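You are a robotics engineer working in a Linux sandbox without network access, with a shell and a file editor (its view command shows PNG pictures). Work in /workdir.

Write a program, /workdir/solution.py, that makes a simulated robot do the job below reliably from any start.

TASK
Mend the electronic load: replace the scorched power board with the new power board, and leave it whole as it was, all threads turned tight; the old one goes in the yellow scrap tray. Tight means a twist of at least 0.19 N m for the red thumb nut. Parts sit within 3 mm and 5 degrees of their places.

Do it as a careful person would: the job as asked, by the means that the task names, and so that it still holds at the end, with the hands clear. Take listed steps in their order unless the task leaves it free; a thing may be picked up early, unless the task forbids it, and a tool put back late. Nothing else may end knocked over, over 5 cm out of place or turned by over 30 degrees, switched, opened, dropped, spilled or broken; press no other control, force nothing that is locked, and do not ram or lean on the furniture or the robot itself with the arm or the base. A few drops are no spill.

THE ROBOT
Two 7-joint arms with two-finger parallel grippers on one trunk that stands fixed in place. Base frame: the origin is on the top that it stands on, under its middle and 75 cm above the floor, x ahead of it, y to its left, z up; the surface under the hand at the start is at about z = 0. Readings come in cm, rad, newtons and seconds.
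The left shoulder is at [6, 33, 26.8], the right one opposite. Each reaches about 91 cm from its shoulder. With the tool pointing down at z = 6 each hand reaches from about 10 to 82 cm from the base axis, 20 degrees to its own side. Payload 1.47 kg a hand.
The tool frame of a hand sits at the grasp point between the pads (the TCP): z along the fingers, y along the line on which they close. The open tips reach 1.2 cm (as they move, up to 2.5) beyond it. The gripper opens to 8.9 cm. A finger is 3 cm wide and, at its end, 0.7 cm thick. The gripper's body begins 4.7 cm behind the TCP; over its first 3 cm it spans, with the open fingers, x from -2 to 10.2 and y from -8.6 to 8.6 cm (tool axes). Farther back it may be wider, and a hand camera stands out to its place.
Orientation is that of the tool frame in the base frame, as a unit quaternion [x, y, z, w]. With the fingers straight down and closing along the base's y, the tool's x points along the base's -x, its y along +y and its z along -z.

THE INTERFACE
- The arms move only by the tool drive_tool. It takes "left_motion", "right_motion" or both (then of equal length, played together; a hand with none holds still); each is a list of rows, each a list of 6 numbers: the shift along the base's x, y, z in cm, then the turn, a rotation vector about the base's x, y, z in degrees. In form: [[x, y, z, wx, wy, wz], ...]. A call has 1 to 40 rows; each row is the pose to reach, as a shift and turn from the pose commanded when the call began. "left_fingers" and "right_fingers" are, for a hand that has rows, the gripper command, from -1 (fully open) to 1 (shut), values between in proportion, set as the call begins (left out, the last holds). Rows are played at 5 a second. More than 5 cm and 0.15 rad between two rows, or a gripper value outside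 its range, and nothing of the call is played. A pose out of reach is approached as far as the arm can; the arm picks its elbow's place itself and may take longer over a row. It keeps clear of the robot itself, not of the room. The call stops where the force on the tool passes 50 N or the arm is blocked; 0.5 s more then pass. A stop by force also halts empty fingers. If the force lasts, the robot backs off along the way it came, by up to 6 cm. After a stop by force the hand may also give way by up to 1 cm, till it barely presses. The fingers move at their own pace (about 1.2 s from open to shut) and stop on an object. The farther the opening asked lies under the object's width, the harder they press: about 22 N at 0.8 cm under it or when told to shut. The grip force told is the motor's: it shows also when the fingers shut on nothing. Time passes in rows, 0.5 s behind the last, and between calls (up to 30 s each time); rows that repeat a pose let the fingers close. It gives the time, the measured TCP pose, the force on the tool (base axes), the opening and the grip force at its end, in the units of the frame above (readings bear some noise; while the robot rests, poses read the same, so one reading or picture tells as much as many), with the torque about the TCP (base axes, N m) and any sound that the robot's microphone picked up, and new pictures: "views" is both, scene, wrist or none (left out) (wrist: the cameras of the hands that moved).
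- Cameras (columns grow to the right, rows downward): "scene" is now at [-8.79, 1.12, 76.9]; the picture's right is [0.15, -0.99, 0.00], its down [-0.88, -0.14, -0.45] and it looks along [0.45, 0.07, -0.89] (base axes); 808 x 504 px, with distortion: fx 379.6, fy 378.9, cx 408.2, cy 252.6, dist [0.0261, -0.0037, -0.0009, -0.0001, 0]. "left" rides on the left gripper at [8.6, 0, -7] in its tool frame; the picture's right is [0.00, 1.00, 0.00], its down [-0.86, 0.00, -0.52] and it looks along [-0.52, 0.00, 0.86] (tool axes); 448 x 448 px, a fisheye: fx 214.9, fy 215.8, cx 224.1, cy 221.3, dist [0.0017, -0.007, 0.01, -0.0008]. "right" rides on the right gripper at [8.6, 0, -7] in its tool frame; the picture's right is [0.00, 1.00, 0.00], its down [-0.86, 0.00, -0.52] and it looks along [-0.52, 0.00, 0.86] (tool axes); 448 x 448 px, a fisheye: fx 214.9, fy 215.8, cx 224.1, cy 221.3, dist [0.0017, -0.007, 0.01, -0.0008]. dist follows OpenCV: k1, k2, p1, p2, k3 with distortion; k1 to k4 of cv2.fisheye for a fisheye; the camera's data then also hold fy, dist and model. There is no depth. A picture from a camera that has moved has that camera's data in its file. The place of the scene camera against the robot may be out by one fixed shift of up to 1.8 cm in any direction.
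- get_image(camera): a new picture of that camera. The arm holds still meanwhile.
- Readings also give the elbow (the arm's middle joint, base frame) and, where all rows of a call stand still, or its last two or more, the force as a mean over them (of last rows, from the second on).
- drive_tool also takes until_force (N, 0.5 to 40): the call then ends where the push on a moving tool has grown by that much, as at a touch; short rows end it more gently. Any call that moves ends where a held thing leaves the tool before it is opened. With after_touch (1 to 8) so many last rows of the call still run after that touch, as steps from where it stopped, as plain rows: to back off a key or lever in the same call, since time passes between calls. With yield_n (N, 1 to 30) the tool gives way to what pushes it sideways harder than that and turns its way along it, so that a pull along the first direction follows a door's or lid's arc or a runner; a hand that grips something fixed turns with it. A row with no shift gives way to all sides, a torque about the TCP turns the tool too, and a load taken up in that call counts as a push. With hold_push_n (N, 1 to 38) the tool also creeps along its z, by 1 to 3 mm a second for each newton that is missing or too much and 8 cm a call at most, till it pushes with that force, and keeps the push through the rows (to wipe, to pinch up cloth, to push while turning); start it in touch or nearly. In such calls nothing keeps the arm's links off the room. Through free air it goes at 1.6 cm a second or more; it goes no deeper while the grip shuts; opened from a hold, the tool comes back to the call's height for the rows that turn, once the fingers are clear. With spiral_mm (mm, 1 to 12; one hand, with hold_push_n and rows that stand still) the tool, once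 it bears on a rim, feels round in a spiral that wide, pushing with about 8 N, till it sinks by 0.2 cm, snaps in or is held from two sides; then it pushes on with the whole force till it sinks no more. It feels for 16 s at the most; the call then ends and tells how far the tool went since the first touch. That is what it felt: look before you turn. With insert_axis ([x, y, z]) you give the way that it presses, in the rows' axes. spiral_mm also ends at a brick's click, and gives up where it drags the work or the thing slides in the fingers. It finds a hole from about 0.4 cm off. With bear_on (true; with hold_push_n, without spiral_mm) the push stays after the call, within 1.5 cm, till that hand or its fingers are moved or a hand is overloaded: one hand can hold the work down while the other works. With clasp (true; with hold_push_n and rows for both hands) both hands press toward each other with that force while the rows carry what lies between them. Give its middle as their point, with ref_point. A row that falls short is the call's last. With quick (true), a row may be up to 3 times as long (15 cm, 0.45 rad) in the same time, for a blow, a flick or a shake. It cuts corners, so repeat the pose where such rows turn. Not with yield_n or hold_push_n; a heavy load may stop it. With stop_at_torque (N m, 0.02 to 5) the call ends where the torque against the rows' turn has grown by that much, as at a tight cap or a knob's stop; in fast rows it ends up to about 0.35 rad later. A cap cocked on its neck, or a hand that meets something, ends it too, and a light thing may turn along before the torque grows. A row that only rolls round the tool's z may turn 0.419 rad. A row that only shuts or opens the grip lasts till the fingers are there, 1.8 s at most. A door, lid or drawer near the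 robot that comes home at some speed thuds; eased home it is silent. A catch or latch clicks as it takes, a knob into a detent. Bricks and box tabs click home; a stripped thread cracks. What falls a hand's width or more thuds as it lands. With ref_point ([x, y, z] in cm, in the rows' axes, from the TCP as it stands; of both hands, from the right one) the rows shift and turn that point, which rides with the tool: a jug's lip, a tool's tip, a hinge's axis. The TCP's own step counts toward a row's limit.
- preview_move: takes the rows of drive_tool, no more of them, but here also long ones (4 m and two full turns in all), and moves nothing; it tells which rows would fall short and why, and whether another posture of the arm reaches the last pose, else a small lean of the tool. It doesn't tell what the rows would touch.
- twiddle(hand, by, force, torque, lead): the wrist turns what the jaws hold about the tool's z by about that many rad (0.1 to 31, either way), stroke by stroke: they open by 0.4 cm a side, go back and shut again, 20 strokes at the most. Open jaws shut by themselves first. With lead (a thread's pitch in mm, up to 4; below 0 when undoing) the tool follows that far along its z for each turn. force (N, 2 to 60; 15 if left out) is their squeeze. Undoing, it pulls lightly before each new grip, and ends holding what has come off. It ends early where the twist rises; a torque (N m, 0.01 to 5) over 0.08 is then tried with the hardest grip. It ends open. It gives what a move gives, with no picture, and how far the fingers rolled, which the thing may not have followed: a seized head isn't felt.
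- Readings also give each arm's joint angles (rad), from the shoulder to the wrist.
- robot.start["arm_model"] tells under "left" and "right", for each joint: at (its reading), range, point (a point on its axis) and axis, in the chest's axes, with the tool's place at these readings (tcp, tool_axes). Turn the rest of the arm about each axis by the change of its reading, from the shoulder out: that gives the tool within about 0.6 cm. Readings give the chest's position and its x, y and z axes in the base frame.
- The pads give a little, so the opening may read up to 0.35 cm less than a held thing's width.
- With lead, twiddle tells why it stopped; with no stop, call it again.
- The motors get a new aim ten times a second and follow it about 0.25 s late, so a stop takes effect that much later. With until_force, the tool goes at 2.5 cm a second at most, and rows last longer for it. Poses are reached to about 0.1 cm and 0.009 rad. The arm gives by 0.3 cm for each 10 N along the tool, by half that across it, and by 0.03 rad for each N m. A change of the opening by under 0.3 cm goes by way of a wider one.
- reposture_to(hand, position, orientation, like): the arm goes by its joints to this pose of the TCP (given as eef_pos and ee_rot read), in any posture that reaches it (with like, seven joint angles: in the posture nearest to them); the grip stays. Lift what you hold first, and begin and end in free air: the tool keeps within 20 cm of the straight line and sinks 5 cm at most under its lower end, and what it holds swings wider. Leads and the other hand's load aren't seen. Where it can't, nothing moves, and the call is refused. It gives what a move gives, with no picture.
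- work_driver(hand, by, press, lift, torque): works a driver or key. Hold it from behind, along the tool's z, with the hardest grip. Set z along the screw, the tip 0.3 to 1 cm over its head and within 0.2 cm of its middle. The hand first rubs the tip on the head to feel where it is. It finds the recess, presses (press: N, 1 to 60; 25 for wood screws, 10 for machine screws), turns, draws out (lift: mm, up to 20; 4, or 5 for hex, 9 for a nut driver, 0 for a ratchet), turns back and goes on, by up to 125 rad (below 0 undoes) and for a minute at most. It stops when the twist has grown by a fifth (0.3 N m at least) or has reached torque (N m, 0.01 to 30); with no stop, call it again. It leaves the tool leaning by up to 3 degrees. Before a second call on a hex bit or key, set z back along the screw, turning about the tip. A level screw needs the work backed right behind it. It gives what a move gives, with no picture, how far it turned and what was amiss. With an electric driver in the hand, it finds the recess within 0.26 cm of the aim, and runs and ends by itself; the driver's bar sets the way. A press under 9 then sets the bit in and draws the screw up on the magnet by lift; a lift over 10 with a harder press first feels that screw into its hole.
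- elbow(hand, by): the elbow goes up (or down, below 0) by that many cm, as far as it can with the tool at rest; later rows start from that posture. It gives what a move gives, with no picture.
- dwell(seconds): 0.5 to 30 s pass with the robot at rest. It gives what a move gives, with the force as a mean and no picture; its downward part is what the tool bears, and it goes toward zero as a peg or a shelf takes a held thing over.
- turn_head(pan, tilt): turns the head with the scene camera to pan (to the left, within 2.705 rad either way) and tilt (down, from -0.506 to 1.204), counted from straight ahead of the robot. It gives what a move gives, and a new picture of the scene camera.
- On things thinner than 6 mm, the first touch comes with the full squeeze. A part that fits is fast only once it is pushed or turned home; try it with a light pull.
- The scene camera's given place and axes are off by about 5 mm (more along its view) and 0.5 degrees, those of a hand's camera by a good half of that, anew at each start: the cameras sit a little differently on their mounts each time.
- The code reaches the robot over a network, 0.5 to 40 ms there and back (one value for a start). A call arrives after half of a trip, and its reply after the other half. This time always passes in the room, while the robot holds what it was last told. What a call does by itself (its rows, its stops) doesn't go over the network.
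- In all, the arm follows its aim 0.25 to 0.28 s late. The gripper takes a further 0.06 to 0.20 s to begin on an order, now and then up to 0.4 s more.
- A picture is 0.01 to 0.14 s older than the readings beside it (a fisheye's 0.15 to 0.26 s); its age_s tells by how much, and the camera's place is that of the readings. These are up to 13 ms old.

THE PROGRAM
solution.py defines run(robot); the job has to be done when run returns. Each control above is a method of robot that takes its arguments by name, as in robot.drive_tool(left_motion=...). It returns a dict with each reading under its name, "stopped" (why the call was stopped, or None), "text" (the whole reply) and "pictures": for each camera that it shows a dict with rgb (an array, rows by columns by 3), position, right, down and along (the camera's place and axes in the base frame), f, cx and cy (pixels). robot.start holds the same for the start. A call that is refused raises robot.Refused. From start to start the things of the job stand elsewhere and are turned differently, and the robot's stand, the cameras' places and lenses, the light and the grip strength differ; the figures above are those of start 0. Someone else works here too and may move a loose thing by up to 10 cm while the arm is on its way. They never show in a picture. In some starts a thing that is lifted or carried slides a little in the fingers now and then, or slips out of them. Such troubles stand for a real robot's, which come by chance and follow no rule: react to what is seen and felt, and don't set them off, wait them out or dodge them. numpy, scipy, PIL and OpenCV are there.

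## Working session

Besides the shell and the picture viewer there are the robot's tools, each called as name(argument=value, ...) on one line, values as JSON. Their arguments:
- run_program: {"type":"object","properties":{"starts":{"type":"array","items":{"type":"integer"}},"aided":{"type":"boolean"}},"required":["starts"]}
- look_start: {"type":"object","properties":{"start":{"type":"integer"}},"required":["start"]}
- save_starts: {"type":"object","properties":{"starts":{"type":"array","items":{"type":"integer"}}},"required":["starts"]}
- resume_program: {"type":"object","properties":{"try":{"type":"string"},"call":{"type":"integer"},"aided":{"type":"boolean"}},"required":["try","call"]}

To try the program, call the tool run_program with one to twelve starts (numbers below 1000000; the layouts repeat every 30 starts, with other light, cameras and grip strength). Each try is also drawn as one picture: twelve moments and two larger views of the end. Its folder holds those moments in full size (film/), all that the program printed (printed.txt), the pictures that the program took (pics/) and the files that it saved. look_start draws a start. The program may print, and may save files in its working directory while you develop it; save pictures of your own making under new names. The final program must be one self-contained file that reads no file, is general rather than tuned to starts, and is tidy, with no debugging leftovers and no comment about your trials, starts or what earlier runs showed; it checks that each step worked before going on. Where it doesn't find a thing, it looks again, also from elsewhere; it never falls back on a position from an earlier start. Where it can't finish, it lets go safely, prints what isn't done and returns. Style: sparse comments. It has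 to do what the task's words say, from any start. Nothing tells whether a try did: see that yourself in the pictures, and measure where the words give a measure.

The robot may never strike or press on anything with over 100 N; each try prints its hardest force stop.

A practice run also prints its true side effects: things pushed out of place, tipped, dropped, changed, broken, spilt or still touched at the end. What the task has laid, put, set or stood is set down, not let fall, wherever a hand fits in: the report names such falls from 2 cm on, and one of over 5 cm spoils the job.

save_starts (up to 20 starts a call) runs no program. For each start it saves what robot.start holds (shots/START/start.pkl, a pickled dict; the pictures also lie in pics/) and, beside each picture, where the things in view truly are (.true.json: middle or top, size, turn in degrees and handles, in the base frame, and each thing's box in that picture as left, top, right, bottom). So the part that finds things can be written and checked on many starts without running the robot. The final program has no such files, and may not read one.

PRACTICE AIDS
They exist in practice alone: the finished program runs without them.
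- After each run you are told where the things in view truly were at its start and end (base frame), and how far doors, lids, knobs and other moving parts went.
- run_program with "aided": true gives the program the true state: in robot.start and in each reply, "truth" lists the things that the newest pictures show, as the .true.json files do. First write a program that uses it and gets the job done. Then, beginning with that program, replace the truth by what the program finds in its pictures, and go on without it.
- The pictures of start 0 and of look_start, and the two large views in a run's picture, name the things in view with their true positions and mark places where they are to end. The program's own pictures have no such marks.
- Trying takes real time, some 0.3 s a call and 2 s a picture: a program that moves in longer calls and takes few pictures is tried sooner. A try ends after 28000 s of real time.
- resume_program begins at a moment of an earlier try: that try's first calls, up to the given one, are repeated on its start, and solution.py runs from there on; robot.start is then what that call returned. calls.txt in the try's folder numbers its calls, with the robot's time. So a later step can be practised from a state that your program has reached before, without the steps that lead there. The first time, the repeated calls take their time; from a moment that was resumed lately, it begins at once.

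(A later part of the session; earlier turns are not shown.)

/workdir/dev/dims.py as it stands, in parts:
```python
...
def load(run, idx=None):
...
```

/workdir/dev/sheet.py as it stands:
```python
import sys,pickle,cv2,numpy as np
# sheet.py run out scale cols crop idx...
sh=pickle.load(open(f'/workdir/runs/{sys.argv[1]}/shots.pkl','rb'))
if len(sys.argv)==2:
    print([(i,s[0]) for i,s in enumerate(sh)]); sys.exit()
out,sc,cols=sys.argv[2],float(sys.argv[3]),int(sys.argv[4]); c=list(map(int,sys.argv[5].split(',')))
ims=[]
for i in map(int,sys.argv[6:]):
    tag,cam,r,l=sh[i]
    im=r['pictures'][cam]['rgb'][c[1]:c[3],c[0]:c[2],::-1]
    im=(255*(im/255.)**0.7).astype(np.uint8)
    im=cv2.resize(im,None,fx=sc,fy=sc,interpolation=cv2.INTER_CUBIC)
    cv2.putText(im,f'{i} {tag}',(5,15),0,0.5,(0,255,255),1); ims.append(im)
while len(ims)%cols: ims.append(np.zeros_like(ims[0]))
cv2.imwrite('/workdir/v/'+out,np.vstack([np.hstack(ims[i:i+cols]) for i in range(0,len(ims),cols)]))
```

run_program(starts=[67,137,226,298,8,12], aided=true)

```text
start 67: the program ran to its end; ended at 20 s after 64 calls; force stops 0; side effects: none; picture: runs/010_start67/film.png
truly, at the start (base frame, cm): new power board middle [18.3, 29.5, 0.9], turned 71.0 degrees; heat sink middle [32.4, 29.0, 6.5], turned -90.0 degrees; cooling fan middle [32.4, 29.0, 9.0], turned -90.0 degrees; white spacer middle [32.4, 23.4, 6.9], turned -90.0 degrees; red thumb nut middle [32.4, 34.6, 9.4], turned -90.0 degrees; red thumb nut middle [32.4, 23.4, 9.4], turned -90.0 degrees; scorched power board middle [31.0, 29.0, 5.5], turned -90.0 degrees; scrap top [12.7, 11.0, 0.4], turned -94.0 degrees; orange cube relay middle [35.5, 1.1, 2.9], turned -90.0 degrees; round buzzer middle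 [40.5, 1.1, 1.9], turned -90.0 degrees; purple driver module middle [40.5, -4.1, 2.1], turned -90.0 degrees; red driver module middle [30.5, 1.1, 2.1], turned -90.0 degrees; three-way terminal middle [35.5, -4.1, 2.1], turned -90.0 degrees; blue cube relay middle [25.5, 1.1, 2.9], turned -90.0 degrees; four-way terminal middle [30.5, -4.1, 2.1], turned -90.0 degrees; foam pad middle [30.5, -1.5, 0.8], turned -90.0 degrees
truly, at the end (base frame, cm): new power board middle [18.3, 29.5, 0.9], turned 71.0 degrees; heat sink middle [32.4, 29.0, 6.5], turned -90.0 degrees; cooling fan middle [32.4, 29.0, 9.0], turned -90.0 degrees; white spacer middle [32.4, 23.4, 6.9], turned -90.0 degrees; red thumb nut middle [32.4, 34.6, 9.4], turned -90.0 degrees; red thumb nut middle [32.4, 23.4, 9.4], turned -90.0 degrees; scorched power board middle [31.0, 29.0, 5.5], turned -90.0 degrees; scrap top [12.7, 11.0, 0.4], turned -94.0 degrees; blue cube relay middle [25.5, 1.1, 2.9], turned -90.0 degrees; blue cube relay middle [20.5, 1.1, 2.9], turned -90.0 degrees; yellow flat fuse middle [25.5, -4.1, 2.1], turned -90.0 degrees; red driver module middle [30.5, 1.1, 2.1], turned -90.0 degrees; four-way terminal middle [30.5, -4.1, 2.1], turned -90.0 degrees; orange cube relay middle [35.5, 1.1, 2.9], turned -90.0 degrees; two-way terminal middle [20.5, -4.1, 2.1], turned -90.0 degrees; foam pad middle [30.5, -1.5, 0.8], turned -90.0 degrees
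[-0.92, -0.66, 0.684, 1.812, 0.414, 1.848, 2.913] [-0.29, 19.36, 52.26]
[39.6  23.05 65.86] [-1.531, -0.101, 1.672, 0.653, 0.047, 2.197, 2.676] [11.13, 29.4, 55.72] None []
[20.82 28.63] -199.0  60:- 30:- 0:- -30:- -60:- -90:- -120:- -150:- -180:- -210:- -240:- -270:- -300:-
[32.4 34.6] 0  -10:- -30:- -50:- -70:- -90:- -110:- -130:- -150:- -170:- -190:- -210:-
[32.4 34.6] 6  -10:- -30:- -50:ok -70:ok -90:ok -110:ok -130:ok -150:ok -170:ok -190:- -210:-
[32.4 34.6] 10  -10:- -30:- -50:ok -70:ok -90:ok -110:ok -130:ok -150:ok -170:ok -190:- -210:-
[32.4 34.6] 14  -10:- -30:- -50:ok -70:ok -90:ok -110:ok -130:ok -150:ok -170:ok -190:- -210:-
right hand would fall short: row 2, 3 (row 2: joint 1, 7 at its end (1 is at the shoulder); short by 0.1 cm and 0.593 rad; no clear posture reaches the last pose from here; it does with the tool turned by [0.436, -0.262, 0.122] rad about the base axes)

start 137: the program ran to its end; ended at 19 s after 64 calls; force stops 0; side effects: none; picture: runs/010_start137/film.png
truly, at the start (base frame, cm): new power board middle [3.3, 17.0, 0.9], turned -131.0 degrees; heat sink middle [27.4, 19.0, 6.5], turned -90.0 degrees; cooling fan middle [27.4, 19.0, 9.0], turned -90.0 degrees; white spacer middle [27.4, 13.4, 6.9], turned -90.0 degrees; red thumb nut middle [27.4, 24.6, 9.4], turned -90.0 degrees; red thumb nut middle [27.4, 13.4, 9.4], turned -90.0 degrees; scorched power board middle [26.0, 19.0, 5.5], turned -90.0 degrees; scrap top [33.0, 4.0, 0.4], turned -90.0 degrees; electronic load leaflet middle [57.8, 16.2, 13.3], turned -91.0 degrees; yellow scrap tray middle [33.0, 4.0, 1.4], turned -90.0 degrees; round buzzer middle [35.5, -8.9, 1.9], turned -90.0 degrees; orange cube relay middle [30.5, -8.9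, 2.9], turned -90.0 degrees; purple driver module middle [35.5, -14.1, 2.1], turned -90.0 degrees; three-way terminal middle [30.5, -14.1, 2.1], turned -90.0 degrees; red driver module middle [25.5, -8.9, 2.1], turned -90.0 degrees; electronic load middle [26.0, 19.0, 4.6], turned -90.0 degrees
truly, at the end (base frame, cm): new power board middle [3.3, 17.0, 0.9], turned -131.0 degrees; heat sink middle [27.4, 19.0, 6.5], turned -90.0 degrees; cooling fan middle [27.4, 19.0, 9.0], turned -90.0 degrees; white spacer middle [27.4, 13.4, 6.9], turned -90.0 degrees; red thumb nut middle [27.4, 24.6, 9.4], turned -90.0 degrees; red thumb nut middle [27.4, 13.4, 9.4], turned -90.0 degrees; scorched power board middle [26.0, 19.0, 5.5], turned -90.0 degrees; scrap top [33.0, 4.0, 0.4], turned -90.0 degrees; yellow scrap tray middle [33.0, 4.0, 1.4], turned -90.0 degrees; orange cube relay middle [30.5, -8.9, 2.9], turned -90.0 degrees; blue cube relay middle [20.5, -8.9, 2.9], turned -90.0 degrees; red driver module middle [25.5, -8.9, 2.1], turned -90.0 degrees; blue cube relay middle [15.5, -8.9, 2.9], turned -90.0 degrees; round buzzer middle [35.5, -8.9, 1.9], turned -90.0 degrees; foam pad middle [25.5, -11.5, 0.8], turned -90.0 degrees; four-way terminal middle [25.5, -14.1, 2.1], turned -90.0 degrees
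[-0.923, -0.651, 0.691, 1.81, 0.412, 1.84, 2.915] [-0.11, 19.67, 52.64]
[39.59 23.06 65.84] [-1.501, -0.093, 1.662, 0.66, 0.033, 2.194, 2.686] [11.19, 29.46, 55.81] None []
[ 1.28 18.75] -41.0  60:ok 30:ok 0:- -30:- -60:ok -90:- -120:- -150:ok -180:- -210:- -240:- -270:- -300:ok
[27.4 24.6] 0  -10:ok -30:ok -50:ok -70:ok -90:ok -110:ok -130:ok -150:ok -170:ok -190:- -210:-
[27.4 24.6] 6  -10:ok -30:ok -50:ok -70:ok -90:ok -110:ok -130:ok -150:ok -170:ok -190:- -210:-
[27.4 24.6] 10  -10:ok -30:ok -50:ok -70:ok -90:ok -110:ok -130:ok -150:ok -170:ok -190:- -210:-
[27.4 24.6] 14  -10:ok -30:ok -50:ok -70:ok -90:ok -110:ok -130:ok -150:ok -170:ok -190:- -210:-
right hand would fall short: row 2, 3 (row 2: joint 1, 7 at its end (1 is at the shoulder); short by 0.2 cm and 0.593 rad; another posture of the arm reaches the last pose)

start 226: the program ran to its end; ended at 20 s after 64 calls; force stops 0; side effects: none; picture: runs/010_start226/film.png
truly, at the start (base frame, cm): new power board middle [22.4, 12.9, 0.9], turned 106.0 degrees; heat sink middle [37.4, 24.0, 6.5], turned -90.0 degrees; cooling fan middle [37.4, 24.0, 9.0], turned -90.0 degrees; white spacer middle [37.4, 18.4, 6.9], turned -90.0 degrees; red thumb nut middle [37.4, 29.6, 9.4], turned -90.0 degrees; red thumb nut middle [37.4, 18.4, 9.4], turned -90.0 degrees; scorched power board middle [36.0, 24.0, 5.5], turned -90.0 degrees; scrap top [37.1, 5.8, 0.4], turned 100.0 degrees; orange cube relay middle [40.5, -3.9, 2.9], turned -90.0 degrees; round buzzer middle [45.5, -3.9, 1.9], turned -90.0 degrees; yellow scrap tray middle [37.1, 5.8, 1.4], turned 100.0 degrees; red driver module middle [35.5, -3.9, 2.1], turned -90.0 degrees; purple driver module middle [45.5, -9.1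, 2.1], turned -90.0 degrees; three-way terminal middle [40.5, -9.1, 2.1], turned -90.0 degrees; blue cube relay middle [30.5, -3.9, 2.9], turned -90.0 degrees; electronic load leaflet middle [64.2, 24.1, 13.3], turned -90.0 degrees
truly, at the end (base frame, cm): new power board middle [22.4, 12.9, 0.9], turned 106.0 degrees; heat sink middle [37.4, 24.0, 6.5], turned -90.0 degrees; cooling fan middle [37.4, 24.0, 9.0], turned -90.0 degrees; white spacer middle [37.4, 18.4, 6.9], turned -90.0 degrees; red thumb nut middle [37.4, 29.6, 9.4], turned -90.0 degrees; red thumb nut middle [37.4, 18.4, 9.4], turned -90.0 degrees; scorched power board middle [36.0, 24.0, 5.5], turned -90.0 degrees; scrap top [37.1, 5.8, 0.4], turned 100.0 degrees; blue cube relay middle [25.5, -3.9, 2.9], turned -90.0 degrees; blue cube relay middle [30.5, -3.9, 2.9], turned -90.0 degrees; two-way terminal middle [25.5, -9.1, 2.1], turned -90.0 degrees; red driver module middle [35.5, -3.9, 2.1], turned -90.0 degrees; yellow flat fuse middle [30.5, -9.1, 2.1], turned -90.0 degrees; yellow scrap tray middle [37.1, 5.8, 1.4], turned 100.0 degrees; orange cube relay middle [40.5, -3.9, 2.9], turned -90.0 degrees; four-way terminal middle [35.5, -9.1, 2.1], turned -90.0 degrees
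[-0.937, -0.672, 0.686, 1.81, 0.422, 1.857, 2.901] [-0.26, 18.9, 52.39]
[39.58 23.06 65.87] [-1.553, -0.108, 1.674, 0.648, 0.063, 2.199, 2.667] [11.05, 29.29, 55.79] None []
[24.97 13.64] -164.0  60:- 30:ok 0:ok -30:ok -60:ok -90:ok -120:ok -150:ok -180:ok -210:- -240:- -270:- -300:-
[37.4 29.6] 0  -10:ok -30:ok -50:ok -70:ok -90:ok -110:ok -130:ok -150:ok -170:ok -190:- -210:-
[37.4 29.6] 6  -10:ok -30:ok -50:ok -70:ok -90:ok -110:ok -130:ok -150:ok -170:ok -190:- -210:-
[37.4 29.6] 10  -10:ok -30:ok -50:ok -70:ok -90:ok -110:ok -130:ok -150:ok -170:ok -190:- -210:-
[37.4 29.6] 14  -10:ok -30:ok -50:ok -70:ok -90:ok -110:ok -130:ok -150:ok -170:ok -190:- -210:-
right hand would fall short: row 2, 3 (row 2: joint 1, 7 at its end (1 is at the shoulder); short by 0.1 cm and 0.593 rad; another posture of the arm reaches the last pose)

start 298: the program ran to its end; ended at 18 s after 64 calls; force stops 0; side effects: none; picture: runs/010_start298/film.png
truly, at the start (base frame, cm): new power board middle [1.1, 12.2, 0.9], turned 51.0 degrees; heat sink middle [27.4, 19.0, 6.5], turned -90.0 degrees; cooling fan middle [27.4, 19.0, 9.0], turned -90.0 degrees; red thumb nut middle [27.4, 24.6, 9.4], turned -90.0 degrees; red thumb nut middle [27.4, 13.4, 9.4], turned -90.0 degrees; scorched power board middle [26.0, 19.0, 5.5], turned -90.0 degrees; scrap top [33.0, 4.0, 0.4], turned -90.0 degrees; electronic load leaflet middle [53.2, 15.0, 13.3], turned -98.0 degrees; yellow scrap tray middle [33.0, 4.0, 1.4], turned -90.0 degrees; electronic load middle [26.0, 19.0, 4.6], turned -90.0 degrees; orange cube relay middle [30.5, -8.9, 2.9], turned -90.0 degrees; round buzzer middle [35.5, -8.9, 1.9], turned -90.0 degrees; red driver module middle [25.5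, -8.9, 2.1], turned -90.0 degrees; purple driver module middle [35.5, -14.1, 2.1], turned -90.0 degrees; three-way terminal middle [30.5, -14.1, 2.1], turned -90.0 degrees; blue cube relay middle [20.5, -8.9, 2.9], turned -90.0 degrees
truly, at the end (base frame, cm): new power board middle [1.1, 12.2, 0.9], turned 51.0 degrees; heat sink middle [27.4, 19.0, 6.5], turned -90.0 degrees; cooling fan middle [27.4, 19.0, 9.0], turned -90.0 degrees; white spacer middle [27.4, 13.4, 6.9], turned -90.0 degrees; red thumb nut middle [27.4, 24.6, 9.4], turned -90.0 degrees; red thumb nut middle [27.4, 13.4, 9.4], turned -90.0 degrees; scorched power board middle [26.0, 19.0, 5.5], turned -90.0 degrees; scrap top [33.0, 4.0, 0.4], turned -90.0 degrees; orange cube relay middle [30.5, -8.9, 2.9], turned -90.0 degrees; yellow scrap tray middle [33.0, 4.0, 1.4], turned -90.0 degrees; blue cube relay middle [20.5, -8.9, 2.9], turned -90.0 degrees; red driver module middle [25.5, -8.9, 2.1], turned -90.0 degrees; blue cube relay middle [15.5, -8.9, 2.9], turned -90.0 degrees; round buzzer middle [35.5, -8.9, 1.9], turned -90.0 degrees; foam pad middle [25.5, -11.5, 0.8], turned -90.0 degrees; four-way terminal middle [25.5, -14.1, 2.1], turned -90.0 degrees
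[-0.96, -0.674, 0.702, 1.798, 0.435, 1.862, 2.897] [0.05, 18.67, 52.12]
[39.59 23.05 65.86] [-1.607, -0.119, 1.702, 0.634, 0.087, 2.208, 2.658] [11.51, 29.04, 55.89] None []
[ 3.17 10.52] -219.0  60:- 30:ok 0:- -30:- -60:ok -90:ok -120:ok -150:ok -180:- -210:- -240:- -270:- -300:-
[27.4 24.6] 0  -10:ok -30:ok -50:ok -70:ok -90:ok -110:ok -130:ok -150:ok -170:ok -190:- -210:-
[27.4 24.6] 6  -10:ok -30:ok -50:ok -70:ok -90:ok -110:ok -130:ok -150:ok -170:ok -190:- -210:-
[27.4 24.6] 10  -10:ok -30:ok -50:ok -70:ok -90:ok -110:ok -130:ok -150:ok -170:ok -190:- -210:-
[27.4 24.6] 14  -10:ok -30:ok -50:ok -70:ok -90:ok -110:ok -130:ok -150:ok -170:ok -190:- -210:-
right hand would fall short: row 2, 3 (row 2: joint 1, 7 at its end (1 is at the shoulder); short by 0.1 cm and 0.593 rad; another posture of the arm reaches the last pose)

start 8: the program ran to its end; ended at 17 s after 64 calls; force stops 0; side effects: none; picture: runs/010_start8/film.png
truly, at the start (base frame, cm): new power board middle [22.1, 29.4, 0.9], turned -75.0 degrees; heat sink middle [37.4, 19.0, 6.5], turned -90.0 degrees; cooling fan middle [37.4, 19.0, 9.0], turned -90.0 degrees; red thumb nut middle [37.4, 24.6, 9.4], turned -90.0 degrees; red thumb nut middle [37.4, 13.4, 9.4], turned -90.0 degrees; scorched power board middle [36.0, 19.0, 5.5], turned -90.0 degrees; scrap top [38.2, 1.5, 0.4], turned 176.0 degrees; yellow scrap tray middle [38.2, 1.5, 1.4], turned 176.0 degrees; orange cube relay middle [40.5, -8.9, 2.9], turned -90.0 degrees; red driver module middle [35.5, -8.9, 2.1], turned -90.0 degrees; blue cube relay middle [30.5, -8.9, 2.9], turned -90.0 degrees; electronic load middle [36.0, 19.0, 4.6], turned -90.0 degrees; round buzzer middle [45.5, -8.9, 1.9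], turned -90.0 degrees; blue cube relay middle [25.5, -8.9, 2.9], turned -90.0 degrees; three-way terminal middle [40.5, -14.1, 2.1], turned -90.0 degrees; foam pad middle [35.5, -11.5, 0.8], turned -90.0 degrees
truly, at the end (base frame, cm): new power board middle [22.1, 29.4, 0.9], turned -75.0 degrees; heat sink middle [37.4, 19.0, 6.5], turned -90.0 degrees; cooling fan middle [37.4, 19.0, 9.0], turned -90.0 degrees; white spacer middle [37.4, 13.4, 6.9], turned -90.0 degrees; red thumb nut middle [37.4, 24.6, 9.4], turned -90.0 degrees; red thumb nut middle [37.4, 13.4, 9.4], turned -90.0 degrees; scorched power board middle [36.0, 19.0, 5.5], turned -90.0 degrees; scrap top [38.2, 1.5, 0.4], turned 176.0 degrees; blue cube relay middle [25.5, -8.9, 2.9], turned -90.0 degrees; blue cube relay middle [30.5, -8.9, 2.9], turned -90.0 degrees; yellow scrap tray middle [38.2, 1.5, 1.4], turned 176.0 degrees; red driver module middle [35.5, -8.9, 2.1], turned -90.0 degrees; two-way terminal middle [25.5, -14.1, 2.1], turned -90.0 degrees; yellow flat fuse middle [30.5, -14.1, 2.1], turned -90.0 degrees; orange cube relay middle [40.5, -8.9, 2.9], turned -90.0 degrees; foam pad middle [35.5, -11.5, 0.8], turned -90.0 degrees
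[-0.946, -0.672, 0.695, 1.806, 0.428, 1.857, 2.899] [0.17, 18.99, 52.24]
[39.6  23.06 65.86] [-1.51, -0.099, 1.651, 0.658, 0.049, 2.194, 2.676] [11.04, 29.46, 55.95] None []
[19.52 28.71] 15.0  60:- 30:- 0:- -30:- -60:- -90:- -120:- -150:- -180:- -210:- -240:- -270:- -300:-
[37.4 24.6] 0  -10:ok -30:ok -50:ok -70:ok -90:ok -110:ok -130:ok -150:ok -170:ok -190:- -210:-
[37.4 24.6] 6  -10:ok -30:ok -50:ok -70:ok -90:ok -110:ok -130:ok -150:ok -170:ok -190:- -210:-
[37.4 24.6] 10  -10:ok -30:ok -50:ok -70:ok -90:ok -110:ok -130:ok -150:ok -170:ok -190:- -210:-
[37.4 24.6] 14  -10:ok -30:ok -50:ok -70:ok -90:ok -110:ok -130:ok -150:ok -170:ok -190:- -210:-
right hand would fall short: row 2, 3 (row 2: joint 1, 7 at its end (1 is at the shoulder); short by 0.1 cm and 0.593 rad; another posture of the arm reaches the last pose)

start 12: the program ran to its end; ended at 22 s after 64 calls; force stops 0; side effects: none; picture: runs/010_start12/film.png
truly, at the start (base frame, cm): new power board middle [8.3, 16.9, 0.9], turned 174.0 degrees; heat sink middle [37.4, 19.0, 6.5], turned -90.0 degrees; cooling fan middle [37.4, 19.0, 9.0], turned -90.0 degrees; white spacer middle [37.4, 13.4, 6.9], turned -90.0 degrees; red thumb nut middle [37.4, 24.6, 9.4], turned -90.0 degrees; red thumb nut middle [37.4, 13.4, 9.4], turned -90.0 degrees; scorched power board middle [36.0, 19.0, 5.5], turned -90.0 degrees; scrap top [43.0, 4.0, 0.4], turned -90.0 degrees; yellow scrap tray middle [43.0, 4.0, 1.4], turned -90.0 degrees; orange cube relay middle [40.5, -8.9, 2.9], turned -90.0 degrees; round buzzer middle [45.5, -8.9, 1.9], turned -90.0 degrees; red driver module middle [35.5, -8.9, 2.1], turned -90.0 degrees; purple driver module middle [45.5, -14.1, 2.1],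 turned -90.0 degrees; electronic load leaflet middle [63.1, 20.3, 13.3], turned -84.0 degrees; three-way terminal middle [40.5, -14.1, 2.1], turned -90.0 degrees; blue cube relay middle [30.5, -8.9, 2.9], turned -90.0 degrees
truly, at the end (base frame, cm): new power board middle [8.3, 16.9, 0.9], turned 174.0 degrees; heat sink middle [37.4, 19.0, 6.5], turned -90.0 degrees; cooling fan middle [37.4, 19.0, 9.0], turned -90.0 degrees; white spacer middle [37.4, 13.4, 6.9], turned -90.0 degrees; red thumb nut middle [37.4, 24.6, 9.4], turned -90.0 degrees; red thumb nut middle [37.4, 13.4, 9.4], turned -90.0 degrees; scorched power board middle [36.0, 19.0, 5.5], turned -90.0 degrees; scrap top [43.0, 4.0, 0.4], turned -90.0 degrees; blue cube relay middle [25.5, -8.9, 2.9], turned -90.0 degrees; blue cube relay middle [30.5, -8.9, 2.9], turned -90.0 degrees; red driver module middle [35.5, -8.9, 2.1], turned -90.0 degrees; two-way terminal middle [25.5, -14.1, 2.1], turned -90.0 degrees; yellow flat fuse middle [30.5, -14.1, 2.1], turned -90.0 degrees; orange cube relay middle [40.5, -8.9, 2.9], turned -90.0 degrees; foam pad middle [35.5, -11.5, 0.8], turned -90.0 degrees; four-way terminal middle [35.5, -14.1, 2.1], turned -90.0 degrees
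[-0.876, -0.637, 0.668, 1.812, 0.391, 1.836, 2.937] [-0.3, 20.06, 52.75]
[39.59 23.05 65.87] [-1.59, -0.119, 1.684, 0.637, 0.084, 2.208, 2.658] [11.46, 29.01, 55.86] None []
[ 8.58 19.56] -96.0  60:ok 30:- 0:- -30:ok -60:- -90:- -120:- -150:- -180:- -210:- -240:- -270:- -300:ok
[37.4 24.6] 0  -10:ok -30:ok -50:ok -70:ok -90:ok -110:ok -130:ok -150:ok -170:ok -190:- -210:-
[37.4 24.6] 6  -10:ok -30:ok -50:ok -70:ok -90:ok -110:ok -130:ok -150:ok -170:ok -190:- -210:-
[37.4 24.6] 10  -10:ok -30:ok -50:ok -70:ok -90:ok -110:ok -130:ok -150:ok -170:ok -190:- -210:-
[37.4 24.6] 14  -10:ok -30:ok -50:ok -70:ok -90:ok -110:ok -130:ok -150:ok -170:ok -190:- -210:-
right hand would fall short: row 2, 3 (row 2: joint 1, 7 at its end (1 is at the shoulder); short by 0.1 cm and 0.593 rad; another posture of the arm reaches the last pose)
```

```bash
cd /workdir; python3 dev/sheet.py 008_start30 ; python3 - <<'E'
import pickle,cv2,numpy as np
ims=[]
for s,i in ((30,2),(67,3),(103,4),(173,2),(226,5),(344,7)):
    sh=pickle.load(open(f'/workdir/runs/008_start{s}/shots.pkl','rb'))
    im=sh[i][2]['pictures']['right']['rgb'][80:320,104:344,::-1]
    im=(255*(im/255.)**0.7).astype(np.uint8)
    ims.append(cv2.resize(im,None,fx=2.7,fy=2.7,interpolation=cv2.INTER_CUBIC))
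cv2.imwrite('/workdir/v/a.png',np.vstack([np.hstack(ims[:3]),np.hstack(ims[3:])]))
E
```

```text
[(0, 'scene'), (1, 'high'), (2, 'cal 0'), (3, 'cal -90'), (4, 'cal -180'), (5, 'cal -270'), (6, 'cal -225'), (7, 'cal -135'), (8, 'cal -45'), (9, 'cal 30'), (10, 'scrap'), (11, 'new power board')]
```

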